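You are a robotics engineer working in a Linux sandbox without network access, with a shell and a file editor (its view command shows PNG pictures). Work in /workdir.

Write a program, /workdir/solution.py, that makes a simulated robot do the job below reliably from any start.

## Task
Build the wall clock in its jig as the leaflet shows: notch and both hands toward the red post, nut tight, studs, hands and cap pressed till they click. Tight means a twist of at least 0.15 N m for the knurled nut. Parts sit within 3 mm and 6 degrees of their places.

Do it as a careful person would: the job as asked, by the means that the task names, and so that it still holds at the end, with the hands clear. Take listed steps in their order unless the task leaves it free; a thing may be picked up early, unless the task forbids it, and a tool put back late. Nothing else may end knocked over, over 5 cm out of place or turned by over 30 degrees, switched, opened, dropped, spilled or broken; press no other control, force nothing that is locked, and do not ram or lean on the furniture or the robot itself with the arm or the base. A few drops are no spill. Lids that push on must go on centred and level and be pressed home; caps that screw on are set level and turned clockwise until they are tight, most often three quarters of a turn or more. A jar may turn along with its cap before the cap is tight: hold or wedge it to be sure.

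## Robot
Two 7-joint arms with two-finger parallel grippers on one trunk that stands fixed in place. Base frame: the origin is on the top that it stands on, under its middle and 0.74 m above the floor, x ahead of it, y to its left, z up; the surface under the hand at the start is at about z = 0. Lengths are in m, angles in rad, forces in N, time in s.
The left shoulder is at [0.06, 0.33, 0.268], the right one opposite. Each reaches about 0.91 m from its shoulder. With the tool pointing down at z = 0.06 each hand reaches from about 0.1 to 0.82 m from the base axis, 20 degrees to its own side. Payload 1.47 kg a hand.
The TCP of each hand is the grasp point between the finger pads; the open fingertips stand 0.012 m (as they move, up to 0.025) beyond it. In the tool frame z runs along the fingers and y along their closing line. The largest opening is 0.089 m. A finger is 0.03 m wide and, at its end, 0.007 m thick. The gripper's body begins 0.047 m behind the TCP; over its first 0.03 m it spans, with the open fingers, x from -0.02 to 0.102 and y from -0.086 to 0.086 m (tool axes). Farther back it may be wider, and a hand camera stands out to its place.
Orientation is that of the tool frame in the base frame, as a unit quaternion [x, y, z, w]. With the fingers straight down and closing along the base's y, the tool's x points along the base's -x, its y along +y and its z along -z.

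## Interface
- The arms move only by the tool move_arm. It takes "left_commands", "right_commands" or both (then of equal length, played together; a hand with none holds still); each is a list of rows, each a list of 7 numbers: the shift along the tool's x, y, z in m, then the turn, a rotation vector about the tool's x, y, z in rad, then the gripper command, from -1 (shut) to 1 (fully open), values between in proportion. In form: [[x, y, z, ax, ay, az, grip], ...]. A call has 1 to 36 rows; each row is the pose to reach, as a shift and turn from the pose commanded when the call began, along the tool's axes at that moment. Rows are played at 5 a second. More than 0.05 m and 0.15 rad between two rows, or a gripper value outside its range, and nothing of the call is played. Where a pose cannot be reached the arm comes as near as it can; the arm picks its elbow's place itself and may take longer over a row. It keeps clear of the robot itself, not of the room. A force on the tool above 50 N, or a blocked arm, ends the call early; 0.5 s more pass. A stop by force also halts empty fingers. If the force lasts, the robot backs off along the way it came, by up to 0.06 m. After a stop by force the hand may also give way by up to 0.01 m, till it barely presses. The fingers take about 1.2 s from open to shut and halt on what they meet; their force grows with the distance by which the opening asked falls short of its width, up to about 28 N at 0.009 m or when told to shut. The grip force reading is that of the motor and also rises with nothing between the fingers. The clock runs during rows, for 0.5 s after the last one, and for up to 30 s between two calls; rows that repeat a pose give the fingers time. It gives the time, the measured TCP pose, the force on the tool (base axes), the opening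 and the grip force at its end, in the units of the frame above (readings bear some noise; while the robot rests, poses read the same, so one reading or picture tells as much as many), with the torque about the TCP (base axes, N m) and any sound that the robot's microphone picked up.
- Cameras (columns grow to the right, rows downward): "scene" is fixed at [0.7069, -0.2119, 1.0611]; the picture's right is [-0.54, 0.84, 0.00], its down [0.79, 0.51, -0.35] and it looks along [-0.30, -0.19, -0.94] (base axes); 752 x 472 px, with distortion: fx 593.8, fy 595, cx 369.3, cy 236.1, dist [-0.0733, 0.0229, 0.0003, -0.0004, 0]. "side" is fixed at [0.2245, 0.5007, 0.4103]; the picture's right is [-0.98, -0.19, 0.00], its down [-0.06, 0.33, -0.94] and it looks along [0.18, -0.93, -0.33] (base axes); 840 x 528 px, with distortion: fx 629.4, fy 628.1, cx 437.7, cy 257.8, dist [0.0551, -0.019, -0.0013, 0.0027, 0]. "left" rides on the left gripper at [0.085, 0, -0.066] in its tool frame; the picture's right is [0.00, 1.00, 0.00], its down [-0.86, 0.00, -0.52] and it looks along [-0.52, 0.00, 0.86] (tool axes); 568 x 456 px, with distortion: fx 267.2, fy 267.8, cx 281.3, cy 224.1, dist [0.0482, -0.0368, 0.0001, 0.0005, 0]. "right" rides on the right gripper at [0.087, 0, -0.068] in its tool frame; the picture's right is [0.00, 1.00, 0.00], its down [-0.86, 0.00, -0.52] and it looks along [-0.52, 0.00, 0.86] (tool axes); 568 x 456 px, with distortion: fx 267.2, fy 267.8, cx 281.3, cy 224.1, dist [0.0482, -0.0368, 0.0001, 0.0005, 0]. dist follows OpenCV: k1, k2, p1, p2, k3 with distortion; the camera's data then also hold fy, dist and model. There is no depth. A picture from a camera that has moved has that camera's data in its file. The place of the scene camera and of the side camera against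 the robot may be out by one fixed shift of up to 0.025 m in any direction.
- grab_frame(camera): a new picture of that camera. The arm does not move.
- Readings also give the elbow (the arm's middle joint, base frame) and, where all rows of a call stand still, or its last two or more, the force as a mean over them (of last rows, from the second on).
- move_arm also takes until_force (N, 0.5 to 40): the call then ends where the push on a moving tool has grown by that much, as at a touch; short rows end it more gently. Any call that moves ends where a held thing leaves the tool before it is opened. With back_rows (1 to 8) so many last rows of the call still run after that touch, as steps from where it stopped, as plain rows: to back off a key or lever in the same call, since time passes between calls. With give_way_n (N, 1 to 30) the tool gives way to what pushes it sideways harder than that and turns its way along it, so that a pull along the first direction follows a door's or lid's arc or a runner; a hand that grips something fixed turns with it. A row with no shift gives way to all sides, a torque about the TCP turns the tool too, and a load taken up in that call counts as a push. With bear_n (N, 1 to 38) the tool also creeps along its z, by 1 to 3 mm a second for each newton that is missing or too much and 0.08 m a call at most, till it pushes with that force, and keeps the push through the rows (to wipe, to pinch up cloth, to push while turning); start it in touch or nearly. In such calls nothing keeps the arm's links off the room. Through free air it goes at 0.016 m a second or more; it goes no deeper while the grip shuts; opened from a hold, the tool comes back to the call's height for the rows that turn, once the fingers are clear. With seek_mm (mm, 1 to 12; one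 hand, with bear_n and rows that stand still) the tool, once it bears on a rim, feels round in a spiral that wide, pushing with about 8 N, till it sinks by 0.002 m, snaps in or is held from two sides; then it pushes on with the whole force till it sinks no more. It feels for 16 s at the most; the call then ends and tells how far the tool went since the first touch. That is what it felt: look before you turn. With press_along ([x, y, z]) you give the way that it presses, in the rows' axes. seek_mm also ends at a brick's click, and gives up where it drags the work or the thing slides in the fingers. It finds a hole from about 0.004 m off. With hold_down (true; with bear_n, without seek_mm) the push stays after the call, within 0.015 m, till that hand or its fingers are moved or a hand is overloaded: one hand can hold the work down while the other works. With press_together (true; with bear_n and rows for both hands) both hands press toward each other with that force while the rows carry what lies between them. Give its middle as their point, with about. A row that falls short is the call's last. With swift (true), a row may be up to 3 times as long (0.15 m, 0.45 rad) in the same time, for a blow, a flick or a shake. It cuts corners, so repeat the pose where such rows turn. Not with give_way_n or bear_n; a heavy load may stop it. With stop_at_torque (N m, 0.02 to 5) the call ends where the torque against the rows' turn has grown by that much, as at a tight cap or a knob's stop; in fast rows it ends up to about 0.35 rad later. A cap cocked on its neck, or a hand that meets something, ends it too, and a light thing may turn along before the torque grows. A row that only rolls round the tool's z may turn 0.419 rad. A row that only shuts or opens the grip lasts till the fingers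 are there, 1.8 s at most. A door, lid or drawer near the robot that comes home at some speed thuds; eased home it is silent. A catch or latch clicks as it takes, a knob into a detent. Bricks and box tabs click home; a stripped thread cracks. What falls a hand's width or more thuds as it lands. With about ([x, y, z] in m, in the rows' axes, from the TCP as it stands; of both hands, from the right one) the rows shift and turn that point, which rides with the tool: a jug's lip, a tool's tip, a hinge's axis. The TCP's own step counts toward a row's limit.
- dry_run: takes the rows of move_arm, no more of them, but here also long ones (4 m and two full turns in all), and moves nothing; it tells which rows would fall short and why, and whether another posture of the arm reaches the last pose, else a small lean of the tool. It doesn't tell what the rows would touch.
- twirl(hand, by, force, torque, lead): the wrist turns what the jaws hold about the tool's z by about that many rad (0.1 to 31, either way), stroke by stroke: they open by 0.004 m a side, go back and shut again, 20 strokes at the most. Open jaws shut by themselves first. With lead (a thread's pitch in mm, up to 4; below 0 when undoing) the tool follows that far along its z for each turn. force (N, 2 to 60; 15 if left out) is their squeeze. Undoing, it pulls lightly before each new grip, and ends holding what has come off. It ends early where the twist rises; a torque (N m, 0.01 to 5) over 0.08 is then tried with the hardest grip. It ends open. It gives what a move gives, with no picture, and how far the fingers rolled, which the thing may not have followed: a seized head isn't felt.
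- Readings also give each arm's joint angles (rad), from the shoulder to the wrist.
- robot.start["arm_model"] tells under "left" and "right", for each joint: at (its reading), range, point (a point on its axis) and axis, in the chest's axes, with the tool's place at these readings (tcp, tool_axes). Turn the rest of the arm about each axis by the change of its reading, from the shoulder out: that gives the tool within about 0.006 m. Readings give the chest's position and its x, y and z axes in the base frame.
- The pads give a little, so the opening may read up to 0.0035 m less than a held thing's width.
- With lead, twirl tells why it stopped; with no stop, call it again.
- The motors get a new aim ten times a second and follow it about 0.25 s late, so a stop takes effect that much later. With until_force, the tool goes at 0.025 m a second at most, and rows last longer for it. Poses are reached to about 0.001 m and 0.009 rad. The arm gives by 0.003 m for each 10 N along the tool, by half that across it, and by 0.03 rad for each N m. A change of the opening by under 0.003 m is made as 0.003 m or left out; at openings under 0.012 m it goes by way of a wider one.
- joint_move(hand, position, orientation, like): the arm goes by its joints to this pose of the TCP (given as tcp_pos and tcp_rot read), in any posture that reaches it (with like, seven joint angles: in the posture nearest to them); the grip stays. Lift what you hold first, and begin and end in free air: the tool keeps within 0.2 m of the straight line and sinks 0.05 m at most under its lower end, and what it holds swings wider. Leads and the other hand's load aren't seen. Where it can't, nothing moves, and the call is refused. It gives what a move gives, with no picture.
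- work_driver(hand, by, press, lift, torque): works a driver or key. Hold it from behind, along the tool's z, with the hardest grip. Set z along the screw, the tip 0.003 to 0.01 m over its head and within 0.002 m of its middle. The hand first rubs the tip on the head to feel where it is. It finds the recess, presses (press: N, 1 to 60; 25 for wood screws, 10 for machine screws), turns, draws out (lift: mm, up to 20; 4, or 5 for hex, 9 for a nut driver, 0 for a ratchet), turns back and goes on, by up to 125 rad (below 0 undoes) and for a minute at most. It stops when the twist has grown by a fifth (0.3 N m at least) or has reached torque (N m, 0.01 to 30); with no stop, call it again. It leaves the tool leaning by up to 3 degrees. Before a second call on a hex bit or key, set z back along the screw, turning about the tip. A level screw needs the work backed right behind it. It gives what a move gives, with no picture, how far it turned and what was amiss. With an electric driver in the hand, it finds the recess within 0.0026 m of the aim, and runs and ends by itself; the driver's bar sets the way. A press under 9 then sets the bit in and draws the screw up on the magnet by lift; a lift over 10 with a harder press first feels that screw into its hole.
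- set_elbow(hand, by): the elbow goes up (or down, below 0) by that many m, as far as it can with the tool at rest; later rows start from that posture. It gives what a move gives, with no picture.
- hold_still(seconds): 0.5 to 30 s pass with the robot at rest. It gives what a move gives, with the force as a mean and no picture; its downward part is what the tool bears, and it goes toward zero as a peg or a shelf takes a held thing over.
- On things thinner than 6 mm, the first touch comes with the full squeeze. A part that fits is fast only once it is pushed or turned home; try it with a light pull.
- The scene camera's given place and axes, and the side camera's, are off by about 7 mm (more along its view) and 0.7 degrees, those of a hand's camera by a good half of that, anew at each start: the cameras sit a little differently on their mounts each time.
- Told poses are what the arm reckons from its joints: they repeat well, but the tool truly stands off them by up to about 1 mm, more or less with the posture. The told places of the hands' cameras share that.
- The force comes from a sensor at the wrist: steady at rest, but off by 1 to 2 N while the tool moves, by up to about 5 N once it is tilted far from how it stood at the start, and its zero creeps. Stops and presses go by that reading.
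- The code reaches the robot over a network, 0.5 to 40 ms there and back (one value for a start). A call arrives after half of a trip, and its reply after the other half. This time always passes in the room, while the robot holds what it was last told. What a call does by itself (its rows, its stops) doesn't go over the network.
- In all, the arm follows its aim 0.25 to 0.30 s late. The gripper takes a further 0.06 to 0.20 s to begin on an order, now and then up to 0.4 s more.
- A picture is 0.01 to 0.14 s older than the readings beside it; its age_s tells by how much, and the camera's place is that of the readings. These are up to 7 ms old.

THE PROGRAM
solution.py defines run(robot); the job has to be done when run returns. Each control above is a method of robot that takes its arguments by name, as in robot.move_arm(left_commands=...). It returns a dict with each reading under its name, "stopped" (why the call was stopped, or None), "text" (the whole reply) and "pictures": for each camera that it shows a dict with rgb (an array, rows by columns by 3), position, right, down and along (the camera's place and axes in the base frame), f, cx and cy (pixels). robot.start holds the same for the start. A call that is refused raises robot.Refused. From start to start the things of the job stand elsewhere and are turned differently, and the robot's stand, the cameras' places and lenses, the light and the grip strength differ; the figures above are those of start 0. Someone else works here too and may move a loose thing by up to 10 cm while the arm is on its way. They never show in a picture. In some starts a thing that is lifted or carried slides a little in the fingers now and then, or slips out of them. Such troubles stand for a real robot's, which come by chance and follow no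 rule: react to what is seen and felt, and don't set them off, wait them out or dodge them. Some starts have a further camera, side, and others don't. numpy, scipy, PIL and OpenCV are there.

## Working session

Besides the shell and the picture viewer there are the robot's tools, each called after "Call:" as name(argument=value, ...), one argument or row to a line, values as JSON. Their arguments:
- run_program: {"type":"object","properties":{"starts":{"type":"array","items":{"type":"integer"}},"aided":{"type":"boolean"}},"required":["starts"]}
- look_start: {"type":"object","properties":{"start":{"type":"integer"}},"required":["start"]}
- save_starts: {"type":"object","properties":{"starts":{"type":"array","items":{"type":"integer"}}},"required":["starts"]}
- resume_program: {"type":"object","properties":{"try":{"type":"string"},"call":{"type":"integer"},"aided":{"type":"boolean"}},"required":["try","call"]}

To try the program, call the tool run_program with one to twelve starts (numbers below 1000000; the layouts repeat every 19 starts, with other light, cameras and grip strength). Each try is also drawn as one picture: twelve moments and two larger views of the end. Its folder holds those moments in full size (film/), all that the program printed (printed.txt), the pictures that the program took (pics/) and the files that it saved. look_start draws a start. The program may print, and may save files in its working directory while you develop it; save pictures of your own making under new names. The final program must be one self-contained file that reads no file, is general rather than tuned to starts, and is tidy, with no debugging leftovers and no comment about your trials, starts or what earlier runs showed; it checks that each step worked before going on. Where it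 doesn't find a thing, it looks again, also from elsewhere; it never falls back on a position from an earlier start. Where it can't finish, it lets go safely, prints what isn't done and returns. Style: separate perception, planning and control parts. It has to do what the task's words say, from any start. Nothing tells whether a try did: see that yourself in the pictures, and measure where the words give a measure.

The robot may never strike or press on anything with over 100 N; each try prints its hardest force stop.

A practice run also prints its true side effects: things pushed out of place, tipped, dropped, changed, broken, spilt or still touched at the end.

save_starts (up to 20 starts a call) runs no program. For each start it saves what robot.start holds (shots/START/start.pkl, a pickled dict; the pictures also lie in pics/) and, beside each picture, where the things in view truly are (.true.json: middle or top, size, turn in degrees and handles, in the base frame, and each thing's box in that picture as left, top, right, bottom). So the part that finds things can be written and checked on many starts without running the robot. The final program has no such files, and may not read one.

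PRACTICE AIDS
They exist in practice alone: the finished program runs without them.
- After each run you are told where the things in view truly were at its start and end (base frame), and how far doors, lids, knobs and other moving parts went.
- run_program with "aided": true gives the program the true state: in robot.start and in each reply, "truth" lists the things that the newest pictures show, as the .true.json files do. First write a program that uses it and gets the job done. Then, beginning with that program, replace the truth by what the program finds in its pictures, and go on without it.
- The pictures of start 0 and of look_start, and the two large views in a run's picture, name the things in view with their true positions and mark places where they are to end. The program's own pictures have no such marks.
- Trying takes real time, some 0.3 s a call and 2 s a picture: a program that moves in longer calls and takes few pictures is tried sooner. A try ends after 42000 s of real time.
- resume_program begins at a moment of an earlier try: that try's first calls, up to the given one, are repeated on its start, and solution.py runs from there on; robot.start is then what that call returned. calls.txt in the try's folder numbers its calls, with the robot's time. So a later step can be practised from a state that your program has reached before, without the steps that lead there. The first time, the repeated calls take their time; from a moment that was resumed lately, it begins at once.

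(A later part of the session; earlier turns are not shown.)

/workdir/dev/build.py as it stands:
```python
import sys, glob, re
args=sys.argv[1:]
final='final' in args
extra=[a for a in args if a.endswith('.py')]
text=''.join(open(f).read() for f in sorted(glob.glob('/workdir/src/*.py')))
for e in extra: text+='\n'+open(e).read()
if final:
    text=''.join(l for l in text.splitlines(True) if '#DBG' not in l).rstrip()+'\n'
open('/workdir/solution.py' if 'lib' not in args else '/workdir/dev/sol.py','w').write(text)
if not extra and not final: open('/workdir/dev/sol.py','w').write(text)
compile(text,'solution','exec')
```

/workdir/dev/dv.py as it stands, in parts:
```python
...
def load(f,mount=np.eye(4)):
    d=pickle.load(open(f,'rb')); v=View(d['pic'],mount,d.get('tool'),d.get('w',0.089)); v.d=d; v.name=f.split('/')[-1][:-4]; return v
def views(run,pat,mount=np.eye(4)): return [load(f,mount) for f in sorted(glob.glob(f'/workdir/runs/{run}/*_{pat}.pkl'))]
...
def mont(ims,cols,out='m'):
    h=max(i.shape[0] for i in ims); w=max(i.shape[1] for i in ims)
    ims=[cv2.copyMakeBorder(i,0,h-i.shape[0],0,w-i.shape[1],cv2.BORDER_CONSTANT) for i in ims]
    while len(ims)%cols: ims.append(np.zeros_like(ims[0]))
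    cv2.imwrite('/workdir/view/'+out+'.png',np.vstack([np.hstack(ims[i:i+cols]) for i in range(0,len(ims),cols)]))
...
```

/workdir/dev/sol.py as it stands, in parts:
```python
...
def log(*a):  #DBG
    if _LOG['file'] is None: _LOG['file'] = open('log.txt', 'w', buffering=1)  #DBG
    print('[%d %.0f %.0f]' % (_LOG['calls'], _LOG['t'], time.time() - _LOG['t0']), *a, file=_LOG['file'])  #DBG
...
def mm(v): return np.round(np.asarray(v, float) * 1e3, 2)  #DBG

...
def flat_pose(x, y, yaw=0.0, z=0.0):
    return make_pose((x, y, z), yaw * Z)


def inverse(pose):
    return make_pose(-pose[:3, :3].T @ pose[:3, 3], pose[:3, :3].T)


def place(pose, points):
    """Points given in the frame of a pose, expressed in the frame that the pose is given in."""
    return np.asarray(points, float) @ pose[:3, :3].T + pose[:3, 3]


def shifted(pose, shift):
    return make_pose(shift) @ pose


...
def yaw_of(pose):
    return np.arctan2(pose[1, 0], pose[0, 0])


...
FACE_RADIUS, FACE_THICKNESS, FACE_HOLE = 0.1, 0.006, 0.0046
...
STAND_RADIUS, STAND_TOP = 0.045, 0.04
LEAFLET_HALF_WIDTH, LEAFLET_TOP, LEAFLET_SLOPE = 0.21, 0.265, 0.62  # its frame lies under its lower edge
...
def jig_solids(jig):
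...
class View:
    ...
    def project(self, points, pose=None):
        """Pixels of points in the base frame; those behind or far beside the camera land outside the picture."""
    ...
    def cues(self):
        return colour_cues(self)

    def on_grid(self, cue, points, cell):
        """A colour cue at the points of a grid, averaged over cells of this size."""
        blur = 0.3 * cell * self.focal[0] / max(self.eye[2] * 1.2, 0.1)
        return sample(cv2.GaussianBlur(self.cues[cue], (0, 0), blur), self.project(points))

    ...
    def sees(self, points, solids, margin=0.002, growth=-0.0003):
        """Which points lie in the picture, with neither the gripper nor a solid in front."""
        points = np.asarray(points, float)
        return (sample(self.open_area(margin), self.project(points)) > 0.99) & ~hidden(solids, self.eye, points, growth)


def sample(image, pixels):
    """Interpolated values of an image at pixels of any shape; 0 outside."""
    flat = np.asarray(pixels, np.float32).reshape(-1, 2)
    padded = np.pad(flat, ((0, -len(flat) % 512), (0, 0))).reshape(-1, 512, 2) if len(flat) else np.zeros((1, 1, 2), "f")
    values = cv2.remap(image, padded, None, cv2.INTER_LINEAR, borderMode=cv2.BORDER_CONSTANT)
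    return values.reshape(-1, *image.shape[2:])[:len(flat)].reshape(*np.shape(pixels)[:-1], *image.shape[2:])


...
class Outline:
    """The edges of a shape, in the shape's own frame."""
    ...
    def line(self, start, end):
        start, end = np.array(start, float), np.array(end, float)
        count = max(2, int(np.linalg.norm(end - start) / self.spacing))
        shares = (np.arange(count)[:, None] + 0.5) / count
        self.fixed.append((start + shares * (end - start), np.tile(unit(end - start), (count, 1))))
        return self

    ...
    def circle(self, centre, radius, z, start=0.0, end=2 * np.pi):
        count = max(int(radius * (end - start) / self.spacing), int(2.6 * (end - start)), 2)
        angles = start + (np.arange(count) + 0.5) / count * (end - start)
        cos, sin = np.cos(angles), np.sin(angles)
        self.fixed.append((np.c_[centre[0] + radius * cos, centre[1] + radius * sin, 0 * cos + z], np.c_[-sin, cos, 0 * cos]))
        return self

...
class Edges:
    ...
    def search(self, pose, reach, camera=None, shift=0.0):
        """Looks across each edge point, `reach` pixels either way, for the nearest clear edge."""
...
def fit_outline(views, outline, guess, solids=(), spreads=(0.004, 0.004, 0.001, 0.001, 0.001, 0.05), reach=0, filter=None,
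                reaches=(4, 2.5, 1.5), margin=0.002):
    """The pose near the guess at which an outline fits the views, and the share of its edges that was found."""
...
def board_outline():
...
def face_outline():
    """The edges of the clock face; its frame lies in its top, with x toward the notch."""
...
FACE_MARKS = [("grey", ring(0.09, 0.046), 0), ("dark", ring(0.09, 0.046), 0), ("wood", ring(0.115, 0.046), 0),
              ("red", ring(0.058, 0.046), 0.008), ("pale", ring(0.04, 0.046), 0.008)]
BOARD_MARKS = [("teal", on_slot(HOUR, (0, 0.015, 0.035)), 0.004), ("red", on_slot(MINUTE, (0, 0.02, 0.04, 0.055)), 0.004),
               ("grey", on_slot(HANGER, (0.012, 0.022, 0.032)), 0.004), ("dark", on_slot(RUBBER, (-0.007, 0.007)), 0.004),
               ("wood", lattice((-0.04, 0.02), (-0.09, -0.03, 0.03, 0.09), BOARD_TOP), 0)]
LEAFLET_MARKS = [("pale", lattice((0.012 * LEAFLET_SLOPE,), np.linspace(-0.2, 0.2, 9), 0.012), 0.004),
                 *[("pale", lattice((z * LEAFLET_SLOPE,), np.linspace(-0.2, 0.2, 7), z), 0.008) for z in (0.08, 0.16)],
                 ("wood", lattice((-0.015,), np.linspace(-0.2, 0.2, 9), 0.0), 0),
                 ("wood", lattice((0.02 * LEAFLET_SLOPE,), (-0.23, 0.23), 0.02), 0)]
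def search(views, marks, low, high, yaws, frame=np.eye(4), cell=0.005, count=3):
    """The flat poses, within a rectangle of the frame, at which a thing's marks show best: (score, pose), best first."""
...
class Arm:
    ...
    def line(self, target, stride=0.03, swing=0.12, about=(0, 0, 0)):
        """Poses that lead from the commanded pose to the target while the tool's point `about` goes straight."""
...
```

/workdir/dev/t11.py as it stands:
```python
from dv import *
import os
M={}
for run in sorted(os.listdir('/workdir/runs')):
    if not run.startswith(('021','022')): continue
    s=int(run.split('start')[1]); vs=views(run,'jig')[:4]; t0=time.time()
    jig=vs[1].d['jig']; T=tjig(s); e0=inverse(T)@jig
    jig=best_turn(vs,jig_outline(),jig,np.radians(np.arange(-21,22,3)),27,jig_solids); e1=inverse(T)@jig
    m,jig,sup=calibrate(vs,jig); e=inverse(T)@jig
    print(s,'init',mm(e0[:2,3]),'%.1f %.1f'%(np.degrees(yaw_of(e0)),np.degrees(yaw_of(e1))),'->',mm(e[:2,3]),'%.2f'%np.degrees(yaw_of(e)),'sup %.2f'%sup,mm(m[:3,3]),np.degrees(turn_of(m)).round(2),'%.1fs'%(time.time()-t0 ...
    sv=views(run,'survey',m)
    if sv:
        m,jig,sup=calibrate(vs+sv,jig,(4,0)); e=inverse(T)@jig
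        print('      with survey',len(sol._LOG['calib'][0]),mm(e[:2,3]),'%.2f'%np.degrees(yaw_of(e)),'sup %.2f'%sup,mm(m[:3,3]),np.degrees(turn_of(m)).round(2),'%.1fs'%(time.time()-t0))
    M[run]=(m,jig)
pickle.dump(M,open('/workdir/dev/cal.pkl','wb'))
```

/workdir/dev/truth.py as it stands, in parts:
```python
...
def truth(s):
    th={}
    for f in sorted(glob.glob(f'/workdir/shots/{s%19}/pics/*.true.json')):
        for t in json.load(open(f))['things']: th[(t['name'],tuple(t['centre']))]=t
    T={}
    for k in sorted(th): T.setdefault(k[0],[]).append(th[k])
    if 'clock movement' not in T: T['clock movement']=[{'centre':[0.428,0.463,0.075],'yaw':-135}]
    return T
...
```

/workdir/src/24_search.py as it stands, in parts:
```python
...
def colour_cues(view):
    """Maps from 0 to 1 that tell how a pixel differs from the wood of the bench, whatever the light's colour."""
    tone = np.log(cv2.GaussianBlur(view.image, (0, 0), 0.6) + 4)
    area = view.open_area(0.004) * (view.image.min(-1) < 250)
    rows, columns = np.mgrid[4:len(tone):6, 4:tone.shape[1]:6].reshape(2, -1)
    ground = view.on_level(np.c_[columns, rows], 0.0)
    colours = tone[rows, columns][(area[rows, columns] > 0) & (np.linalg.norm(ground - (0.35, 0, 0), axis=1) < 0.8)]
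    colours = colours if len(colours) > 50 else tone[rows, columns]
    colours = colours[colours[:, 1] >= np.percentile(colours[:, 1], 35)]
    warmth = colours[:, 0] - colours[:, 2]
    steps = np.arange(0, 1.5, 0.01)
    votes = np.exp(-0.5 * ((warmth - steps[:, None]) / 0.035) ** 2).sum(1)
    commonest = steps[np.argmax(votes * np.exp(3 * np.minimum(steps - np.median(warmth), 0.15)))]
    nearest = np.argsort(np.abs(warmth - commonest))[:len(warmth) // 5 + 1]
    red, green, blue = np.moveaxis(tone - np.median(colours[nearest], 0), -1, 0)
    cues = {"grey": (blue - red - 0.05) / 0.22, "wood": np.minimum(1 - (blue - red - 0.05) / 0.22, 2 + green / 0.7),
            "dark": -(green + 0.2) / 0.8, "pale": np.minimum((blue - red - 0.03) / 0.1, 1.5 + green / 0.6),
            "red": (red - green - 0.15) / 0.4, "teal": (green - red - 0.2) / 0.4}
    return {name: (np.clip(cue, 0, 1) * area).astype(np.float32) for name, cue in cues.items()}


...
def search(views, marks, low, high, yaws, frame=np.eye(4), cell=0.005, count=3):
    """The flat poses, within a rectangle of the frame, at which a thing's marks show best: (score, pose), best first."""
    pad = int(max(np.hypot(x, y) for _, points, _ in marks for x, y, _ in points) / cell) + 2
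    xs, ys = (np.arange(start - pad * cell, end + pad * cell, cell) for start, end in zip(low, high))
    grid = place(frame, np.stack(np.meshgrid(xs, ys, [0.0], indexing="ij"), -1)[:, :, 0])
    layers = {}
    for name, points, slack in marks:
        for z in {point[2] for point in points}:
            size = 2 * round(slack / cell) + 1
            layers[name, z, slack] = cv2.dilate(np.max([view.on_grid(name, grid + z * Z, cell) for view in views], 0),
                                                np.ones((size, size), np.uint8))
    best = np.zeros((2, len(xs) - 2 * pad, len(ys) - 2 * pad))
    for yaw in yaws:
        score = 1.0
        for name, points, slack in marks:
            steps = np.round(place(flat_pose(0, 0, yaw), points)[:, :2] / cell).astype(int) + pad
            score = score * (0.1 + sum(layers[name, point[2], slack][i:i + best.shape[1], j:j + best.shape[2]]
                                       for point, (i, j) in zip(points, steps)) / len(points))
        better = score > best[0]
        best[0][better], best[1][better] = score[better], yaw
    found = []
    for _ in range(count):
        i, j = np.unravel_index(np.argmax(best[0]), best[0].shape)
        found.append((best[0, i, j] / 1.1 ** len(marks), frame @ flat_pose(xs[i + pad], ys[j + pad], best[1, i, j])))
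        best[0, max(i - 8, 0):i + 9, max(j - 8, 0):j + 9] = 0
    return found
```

```bash
cd /workdir/dev && sed -i 's/jig=vs\[1\].d\[.jig.\]; T=tjig(s)/T=tjig(s); jig=T@flat_pose(0.012,-0.01,0.1); vs=vs/' t11.py && timeout 550 python3 t11.py | grep -v with | cut -c1-120; cat > t12.py <<'EOF'
from dv import *
M=pickle.load(open('cal.pkl','rb'))
run=sys.argv[1]; m,jig=M[run]; vs=views(run,'survey',m)
mont([(255*(v.image[:,:,::-1]/255)**0.85).astype(np.uint8) for v in vs[:6]],3,'m')
s=int(run.split('start')[1])
for k,ts in tr.truth(s).items():
    for t in ts: print(k,mm(place(inverse(jig),t['centre'])),t.get('size'),t.get('yaw'),t.get('tilt'))
EOF
python3 t12.py 022_start8
```

```text
17 init [ 12. -10.] 5.7 -0.3 -> [-0.78  1.44] -0.04 sup 0.94 [-2.41  1.41  4.5 ] [-0.48  0.24 -0.21] 2.3s
4 init [ 12. -10.] 5.7 -0.3 -> [0.5  0.46] -0.41 sup 0.88 [-0.79 -0.19  1.98] [-0.31 -0.45 -0.02] 2.3s
1 init [ 12. -10.] 5.7 -0.3 -> [ 0.62 -0.14] -0.05 sup 0.89 [ 4.99 -0.24 10.51] [-0.16 -0.06  0.34] 1.6s
10 init [ 12. -10.] 5.7 -0.3 -> [-0.07  0.95] -0.26 sup 0.93 [0.5  2.56 8.53] [-0.12  0.56  0.45] 2.3s
13 init [ 12. -10.] 5.7 -0.3 -> [ 0.05 -0.04] -0.24 sup 0.86 [ 3.12 -8.34 -2.42] [ 0.01 -0.07 -0.12] 1.8s
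14 init [ 12. -10.] 5.7 -0.3 -> [ 0.12 -0.7 ] 0.03 sup 0.87 [  2.66  -1.01 -10.29] [-0.15 -0.16  0.34] 2.2s
15 init [ 12. -10.] 5.7 -0.3 -> [-1.13  0.21] -0.12 sup 0.86 [1.03 2.22 7.14] [ 0.12 -0.19  0.22] 2.0s
18 init [ 12. -10.] 5.7 -0.3 -> [-0.1   0.76] -0.14 sup 0.93 [-0.88 -4.77  0.93] [-0.04  0.49  0.39] 1.7s
2 init [ 12. -10.] 5.7 -0.3 -> [-0.56 -0.19] -0.45 sup 0.89 [ 3.25  2.35 -8.76] [-0.15 -0.59  0.37] 2.3s
25 init [ 12. -10.] 5.7 -0.3 -> [0.37 0.16] -0.23 sup 0.90 [-2.38  3.49 -6.23] [0.21 0.25 0.36] 1.9s
7 init [ 12. -10.] 5.7 -0.3 -> [-0.23 -0.03] -0.15 sup 0.91 [ 1.32 -2.66 -2.72] [-0.07  0.04  0.24] 2.2s
8 init [ 12. -10.] 5.7 -0.3 -> [1.22 0.1 ] -0.09 sup 0.95 [-1.38  4.82 -0.07] [ 0.13 -0.21 -0.02] 2.0s
brass washer [   8.61 -217.93   23.  ] [0.02, 0.02, 0.002] 134.0 0
clock movement [-1.28 -0.14 75.  ] [0.056, 0.056, 0.06] 135.0 0
drying stand [ -6.21 286.24  20.  ] [0.09, 0.09, 0.04] 164.0 0
hour stud [165.59 -93.49   6.  ] [0.012, 0.012, 0.016] 32.0 92
hour stud [-153.33 -391.16    6.  ] [0.012, 0.012, 0.016] -160.0 92
hour stud [ -60.68 -109.03    6.  ] [0.012, 0.012, 0.016] -153.0 92
hour stud [-224.73 -151.45    6.  ] [0.012, 0.012, 0.016] 176.0 92
knurled nut [145.8  -12.88   5.  ] [0.025, 0.025, 0.009] -50.0 0
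leaflet [315.5  -60.97 133.  ] [0.42, 0.193, 0.265] 132.0 0
long minute hand [  63.05 -313.39   26.  ] [0.014, 0.087, 0.007] 44.0 0
parts board [  12.14 -266.72   11.  ] [0.25, 0.16, 0.022] 134.0 0
poured clock face [ -6.21 286.24  43.  ] [0.2, 0.2, 0.006] 164.0 0
rubber washer [   9.32 -166.31   24.  ] [0.021, 0.021, 0.003] 134.0 0
short hour hand [  65.18 -193.89   26.  ] [0.014, 0.067, 0.007] 44.0 0
steel hanger [   5.77 -349.45   23.  ] [0.02, 0.062, 0.002] 44.0 0
white cap [   7.9  -283.69   20.  ] [0.013, 0.013, 0.011] -23.0 0
```

View /workdir/view/m.png

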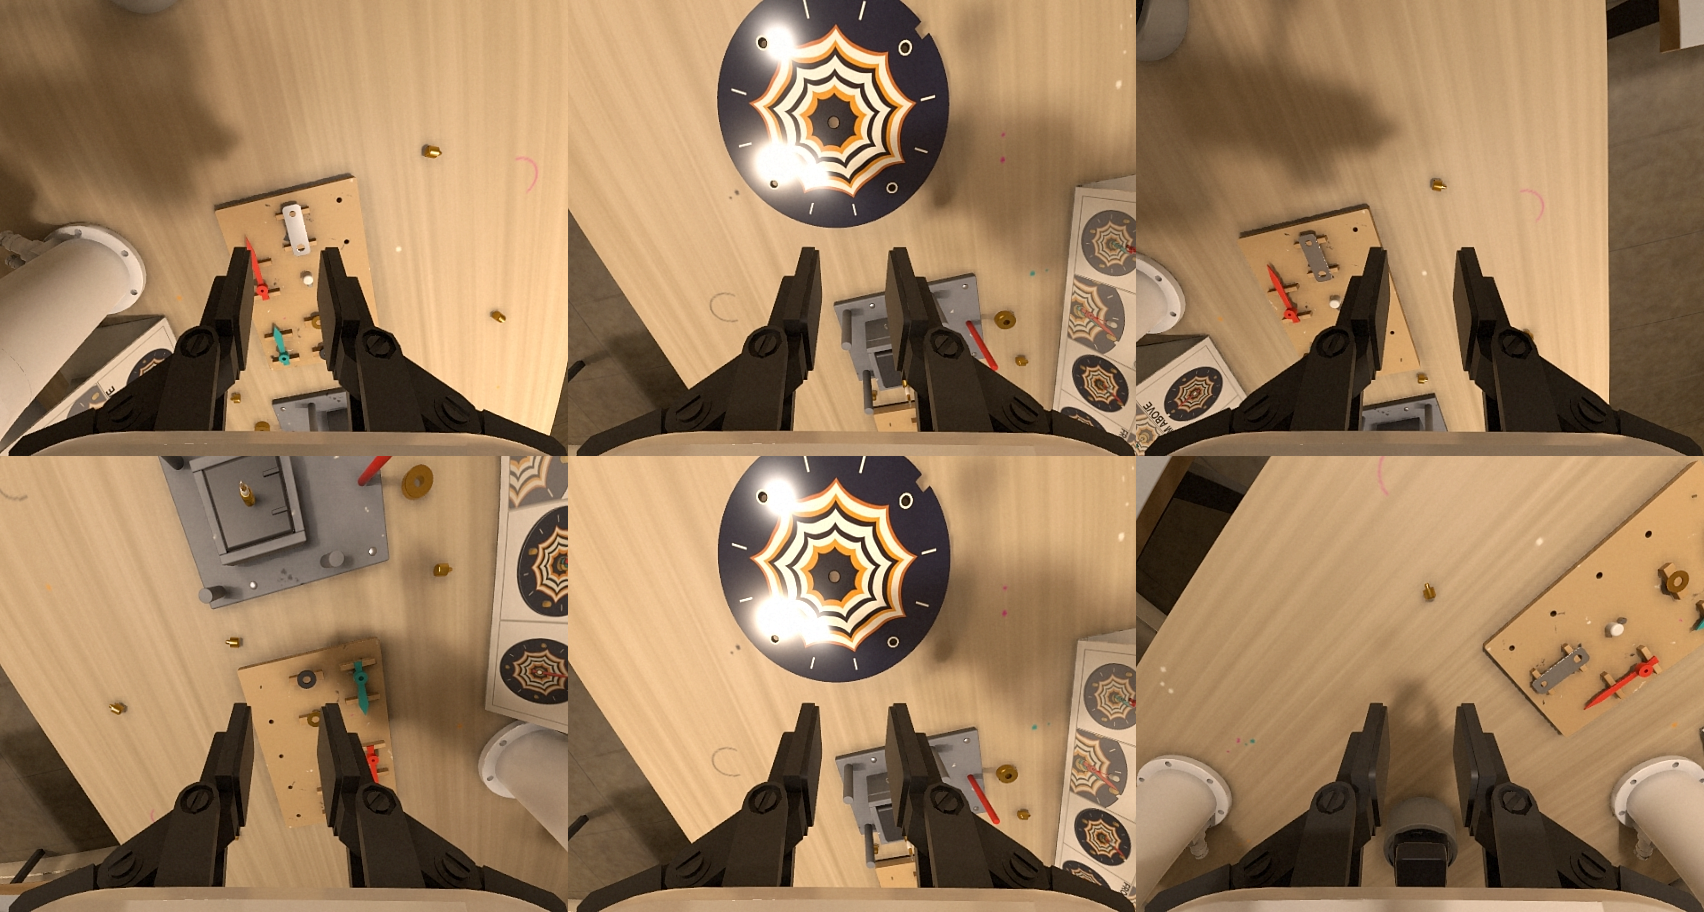

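```bash
cd /workdir/dev && cat > t13.py <<'EOF'
from dv import *
M=pickle.load(open('cal.pkl','rb'))
def tp(t,dy=0,z=0): return flat_pose(t['centre'][0],t['centre'][1],np.radians(t['yaw']+dy),z)
for run,(m,jig) in M.items():
    s=int(run.split('start')[1]); vs=views(run,'survey',m)
    if not vs: continue
    vs+=views(run,'jig',m)[:4]
    T=tr.truth(s); out=[str(s)]
    for name,marks,low,high,yaws,key,dy in (('face',FACE_MARKS,(-.3,-.55),(.3,.45),[0],'poured clock face',90),('board',BOARD_MARKS,(-.3,-.55),(.3,.45),np.radians(np.arange(0,360,4)),'parts board',90),('leaf',LEAFLET_MARKS,(.1,-.3),(.4,.3),np.radians(np.arange(-30,31,2)),'leaflet',90)):
        t0=time.time(); r=search(vs,marks,low,high,yaws,jig); t=tp(T[key][0],dy)
        e=inverse(t)@r[0][1]
        out.append('%s %.2f/%.2f %s %.0f (%.1fs)'%(name,r[0][0],r[1][0],mm(e[:2,3]).round(0),np.degrees(yaw_of(e)),time.time()-t0))
    print(' | '.join(out))
EOF
timeout 550 python3 t13.py
```

```text
17 | face 0.43/0.23 [0. 0.] -36 (0.4s) | board 1.00/0.42 [-1.  6.] 0 (0.2s) | leaf 0.53/0.52 [-105.   -7.] -2 (0.1s)Traceback (most recent call last):
  File "/workdir/dev/t13.py", line 10, in <module>
    t0=time.time(); r=search(vs,marks,low,high,yaws,jig); t=tp(T[key][0],dy)
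                                                               ~^^^^^
KeyError: 'leaflet'
```

```bash
cd /workdir/dev && sed -i 's/t0=time.time(); r=search/t0=time.time()\n        if key not in T: continue\n        r=search/' t13.py && timeout 550 python3 t13.py
```

```text
17 | face 0.43/0.23 [0. 0.] -36 (0.4s) | board 1.00/0.42 [-1.  6.] 0 (0.1s) | leaf 0.53/0.52 [-105.   -7.] -2 (0.1s)
4 | face 0.58/0.22 [ 2. -1.] -15 (0.3s) | board 1.00/0.38 [5. 5.] 4 (0.1s)
1 | face 0.62/0.25 [-2. -1.] 3 (0.3s) | board 1.00/0.42 [2. 4.] 3 (0.1s) | leaf 0.74/0.59 [-101.    3.] 0 (0.1s)
10 | face 0.46/0.20 [-0. -0.] -25 (0.3s) | board 1.00/0.29 [-0.  8.] -2 (0.1s) | leaf 0.60/0.54 [-94.  24.] -3 (0.1s)
13 | face 0.48/0.32 [ 1. -1.] -6 (0.3s) | board 1.00/0.28 [2. 9.] -2 (0.1s) | leaf 0.72/0.66 [-103.    3.] 3 (0.1s)
14 | face 0.66/0.11 [0. 3.] 2 (0.2s) | board 1.00/0.23 [-0.  4.] 0 (0.1s) | leaf 0.47/0.42 [-107.   -5.] -2 (0.1s)
18 | face 0.56/0.22 [4. 1.] -5 (0.3s) | board 1.00/0.29 [1. 8.] 2 (0.1s) | leaf 0.66/0.64 [ -76. -163.] 12 (0.1s)
2 | face 0.60/0.24 [-1.  4.] -5 (0.3s) | leaf 0.68/0.63 [-156.  -38.] -23 (0.1s)
25 | face 0.67/0.18 [2. 1.] 29 (0.2s) | board 0.99/0.32 [ 0. 10.] -0 (0.1s)
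7 | face 0.60/0.24 [-1. -3.] 31 (0.3s) | board 1.00/0.47 [2. 9.] 0 (0.1s) | leaf 0.61/0.58 [-100.   12.] -2 (0.1s)
8 | face 0.39/0.23 [ 2. -8.] -29 (0.3s) | board 1.00/0.21 [8. 7.] 1 (0.1s) | leaf 0.78/0.66 [-103. -145.] 1 (0.1s)
```

```bash
cd /workdir/dev && cat > t14.py <<'EOF'
from dv import *
M=pickle.load(open('cal.pkl','rb'))
def tp(t,dy=0,z=0): return flat_pose(t['centre'][0],t['centre'][1],np.radians(t['yaw']+dy),z)
ims=[]
for run in ['022_start2','022_start18','022_start8']:
    m,jig=M[run]; s=int(run.split('start')[1]); vs=views(run,'survey',m)+views(run,'jig',m)[:4]+views(run,'scene')
    L=tp(tr.truth(s)['leaflet'][0],90)@flat_pose(-0.0965,0)
    P=place(L,[(z*LEAFLET_SLOPE,y,z) for z in np.arange(0,.265,.01) for y in (-.21,.21)]+[(0,y,0) for y in np.arange(-.21,.21,.01)]+[(.265*LEAFLET_SLOPE,y,.265) for y in np.arange(-.21,.21,.01)])
    vs.sort(key=lambda v:-v.sees(P,[]).sum())
    for v in vs[:3]:
        im=(255*(v.image[:,:,::-1]/255)**0.85).astype(np.uint8).copy()
        for p in v.project(P): cv2.circle(im,tuple(p.astype(int).tolist()),1,(0,255,0),-1)
        ims.append(im[:456,:568] if im.shape[1]<600 else cv2.resize(im,None,fx=.75,fy=.75))
mont(ims,3)
EOF
python3 t14.py
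```

```text
(no output)
```

View /workdir/view/m.png

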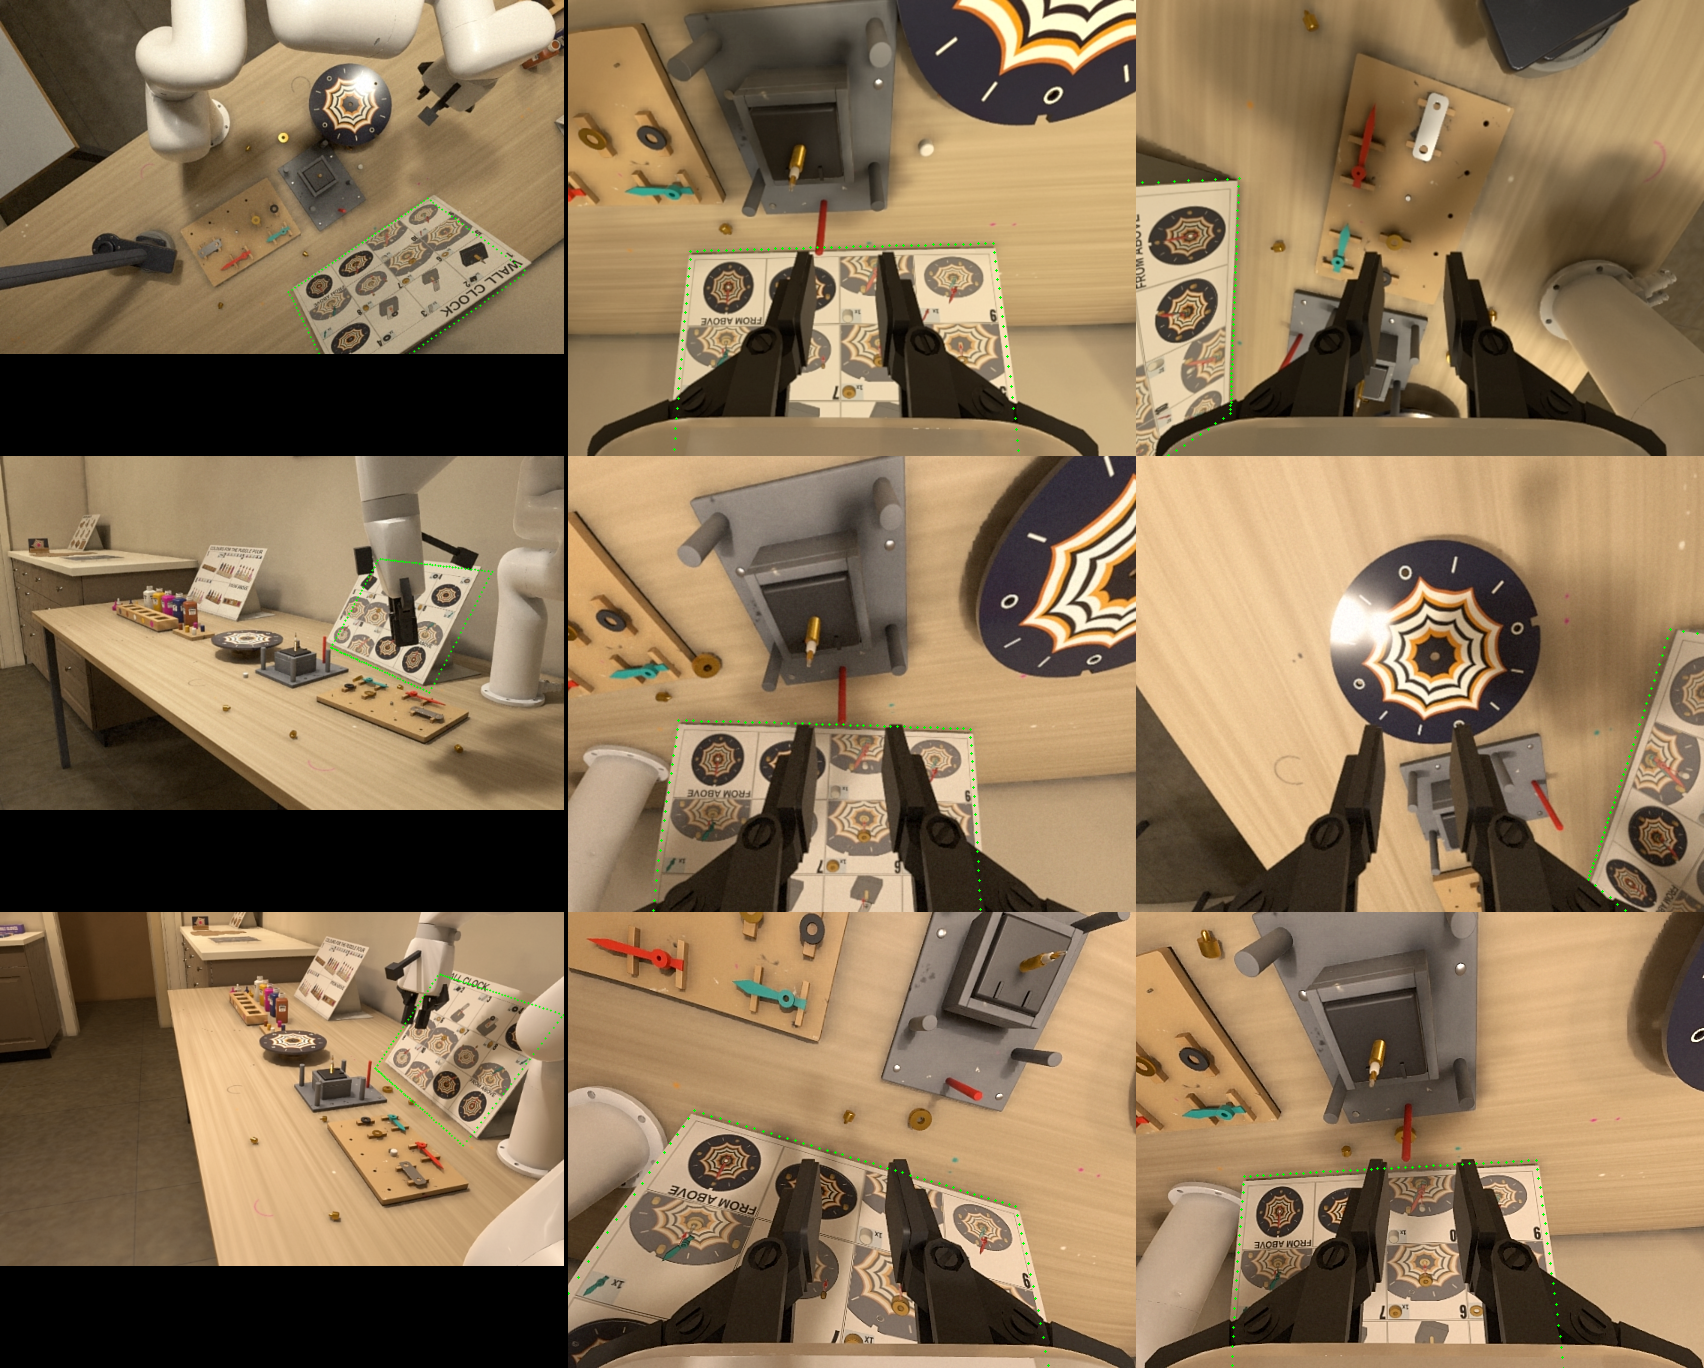

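```bash
cd /workdir && python3 - <<'EOF'
p='src/24_search.py'; s=open(p).read()
s=s.replace('''    return {name: (np.clip(cue, 0, 1) * area).astype(np.float32) for name, cue in cues.items()}''','''    return {name: (np.clip(cue, 0, 1) * area).astype(np.float32) for name, cue in {**cues, "seen": 1}.items()}''')
s=s.replace('''    layers = {}
    for name, points, slack in marks:
        for z in {point[2] for point in points}:
            size = 2 * round(slack / cell) + 1
            layers[name, z, slack] = cv2.dilate(np.max([view.on_grid(name, grid + z * Z, cell) for view in views], 0),
                                                np.ones((size, size), np.uint8))
''','''    layers = {}
    for name, points, slack in marks:
        for z in {point[2] for point in points}:
            cue, seen = (sum(view.on_grid(key, grid + z * Z, cell) for view in views) for key in (name, "seen"))
            size = 2 * round(slack / cell) + 1
            layers[name, z, slack] = cv2.dilate(cue / np.maximum(seen, 1), np.ones((size, size), np.uint8))
''')
s+='''def best_fit(views, outline, guesses, spreads, solids=()):
    """The guess that, once fitted, is borne out best, and the share of its edges that was found."""
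    fits = [fit_outline(views, outline, guess, solids, spreads, reach=12, reaches=(6, 4, 2.5)) for guess in guesses]
    pose = max(fits, key=lambda fit: fit[1])[0]
    return fit_outline(views, outline, pose, solids, spreads)


def find_leaflet(views, jig, solids):
    guesses = search(views, LEAFLET_MARKS, (0.1, -0.3), (0.4, 0.3), np.radians(np.arange(-30, 31, 2)), jig, count=4)
    outline = Outline(0.006).line((0, -LEAFLET_HALF_WIDTH, 0.003), (0, LEAFLET_HALF_WIDTH, 0.003))
    for y in (-LEAFLET_HALF_WIDTH, LEAFLET_HALF_WIDTH):
        outline.line((0, y, 0.003), (0.1 * LEAFLET_SLOPE, y, 0.1))
    return best_fit(views, outline, [pose for _, pose in guesses], (0.02, 0.02, 1e-6, 1e-6, 1e-6, 0.1), solids)


def find_board(views, jig, low, high, solids):
    guesses = search(views, BOARD_MARKS, low, high, np.radians(np.arange(0, 360, 3)), jig, count=2)
    return best_fit(views, board_outline(), [pose for _, pose in guesses], (0.01, 0.01, 1e-6, 1e-6, 1e-6, 0.1), solids)


def find_face(views, jig, low, high, solids):
    guesses = [shifted(pose, (STAND_TOP + FACE_THICKNESS) * Z) for _, pose in search(views, FACE_MARKS, low, high, [0.0], jig)]
    disc, _ = best_fit(views, Outline(0.004).circle((0, 0), FACE_RADIUS, 0), guesses, (0.01, 0.01, 0.001, 1e-6, 1e-6, 1e-6), solids)
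    return fit_face(views, turn_to_notch(views, disc, solids), solids)


def turn_to_notch(views, face, solids):
    """The pose of a face turned so that its x points to the notch."""
    turns = np.radians(np.arange(0, 360, 0.5))
    rim = np.stack([np.cos(turns), np.sin(turns), 0 * turns], 1)
    marks = np.zeros((2, len(turns)))
    for view in views:
        spots = [place(face, radius * rim) for radius in (0.0975, 0.08 - 0.0044, 0.08 + 0.0044, 0.08)]
        seen = np.all(view.sees(spots, solids), 0)
        edge, inner, outer, hole = np.log(sample(view.image, view.project(spots))[..., 0] + 20)
        notch = ndimage.uniform_filter1d(edge, 7, mode="wrap")
        notch -= np.maximum(np.roll(notch, 12), np.roll(notch, -12))
        ringed = ndimage.uniform_filter1d(np.minimum(inner, outer) - hole, 5, mode="wrap")
        marks += seen * np.roll(seen, 12) * np.roll(seen, -12) * np.maximum([notch, ringed], 0)
    score = marks[0] + sum(np.roll(marks[1], quarter * len(turns) // 4) for quarter in range(4))
    return face @ flat_pose(0, 0, turns[np.argmax(score)])


def fit_face(views, guess, solids, spreads=(0.003, 0.003, 0.001, 0.003, 0.003, 0.03), reach=0):
    return fit_outline(views, face_outline(), guess, solids, spreads, reach)


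'''
open(p,'w').write(s)
EOF
python3 dev/build.py lib; cd dev; cat > t13.py <<'EOF'
from dv import *
M=pickle.load(open('cal.pkl','rb')); K={}
def tp(t,dy=0,z=0): return flat_pose(t['centre'][0],t['centre'][1],np.radians(t['yaw']+dy),z)
for run,(m,jig) in M.items():
    s=int(run.split('start')[1]); vs=views(run,'survey',m)
    if not vs: continue
    vs+=views(run,'jig',m)[:4]; so=jig_solids(jig)
    T=tr.truth(s); out=[str(s)]; K[run]={}
    for name,f,key,dy,dx in (('face',lambda:find_face(vs,jig,(-.3,-.55),(.3,.45),so),'poured clock face',90,0),('board',lambda:find_board(vs,jig,(-.3,-.55),(.3,.45),so),'parts board',90,0),('leaf',lambda:find_leaflet(vs,jig,so),'leaflet',90,-.0965)):
        t0=time.time(); p,sup=f(); K[run][name]=p
        if key not in T: out.append('%s %.2f'%(name,sup)); continue
        t=tp(T[key][0],dy)@flat_pose(dx,0); e=inverse(t)@p
        out.append('%s %.2f %s %.1f (%.1fs)'%(name,sup,mm(e[:3,3]).round(1),np.degrees(yaw_of(e)),time.time()-t0))
    print(' | '.join(out))
pickle.dump(K,open('things.pkl','wb'))
EOF
timeout 550 python3 t13.py
```

```text
17 | face 0.81 [-0.2  2.3 47.7] 0.4 (0.8s) | board 0.75 [-1.5  0.4 -0. ] 0.1 (0.5s) | leaf 0.72 [  1.6 -67.6   0. ] -0.3 (0.4s)
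4 | face 0.83 [-0.   0.  46.8] 0.3 (0.9s) | board 0.82 [ 0.6 -0.4  0. ] 0.2 (0.6s) | leaf 0.55
1 | face 0.96 [ 0.3  0.2 46.7] -0.2 (0.7s) | board 0.80 [0.4 0.  0. ] 0.3 (0.5s) | leaf 0.60 [3.3 1.3 0. ] -0.3 (0.4s)
10 | face 0.93 [ 1.4  0.7 47. ] 0.3 (0.7s) | board 0.89 [-0.1  0.5  0. ] 0.1 (0.5s) | leaf 0.52 [ 3.2 11.   0. ] -0.4 (0.4s)
13 | face 0.84 [ 0.2  0.6 46.4] -0.1 (0.7s) | board 0.76 [ 0.  -0.2  0. ] 0.1 (0.5s) | leaf 0.72 [4.7 2.  0. ] 0.8 (0.5s)
14 | face 0.87 [-0.4 -1.1 46.5] 0.5 (0.6s) | board 0.59 [-0.9 -1.3  0. ] 0.0 (0.4s) | leaf 0.53 [ 1.7 -2.4  0. ] -0.8 (0.4s)
18 | face 0.95 [ 0.8  1.4 47.2] -0.1 (0.7s) | board 0.87 [-0.4  0.8  0. ] 0.2 (0.5s) | leaf 0.71 [3.4 5.1 0. ] -0.3 (0.5s)
2 | face 0.87 [-0.   0.2 46.9] -0.1 (0.8s) | board 0.71 | leaf 0.58 [ 2.8 -7.9  0. ] -0.3 (0.5s)
25 | face 0.96 [ 1.   0.4 47. ] -0.1 (0.6s) | board 0.77 [-0.   0.4  0. ] 0.3 (0.4s) | leaf 0.63
7 | face 0.94 [ 0.2  0.  46.9] -0.0 (0.8s) | board 0.83 [-0.2  0.6  0. ] -0.5 (0.6s) | leaf 0.53 [  3.1 -58.5   0. ] -0.5 (0.5s)
8 | face 0.92 [ 1.  -0.4 46.9] -0.5 (0.7s) | board 0.79 [0.8 1.  0. ] -0.1 (0.6s) | leaf 0.58 [ 3.7 -4.3  0. ] 0.0 (0.5s)
```

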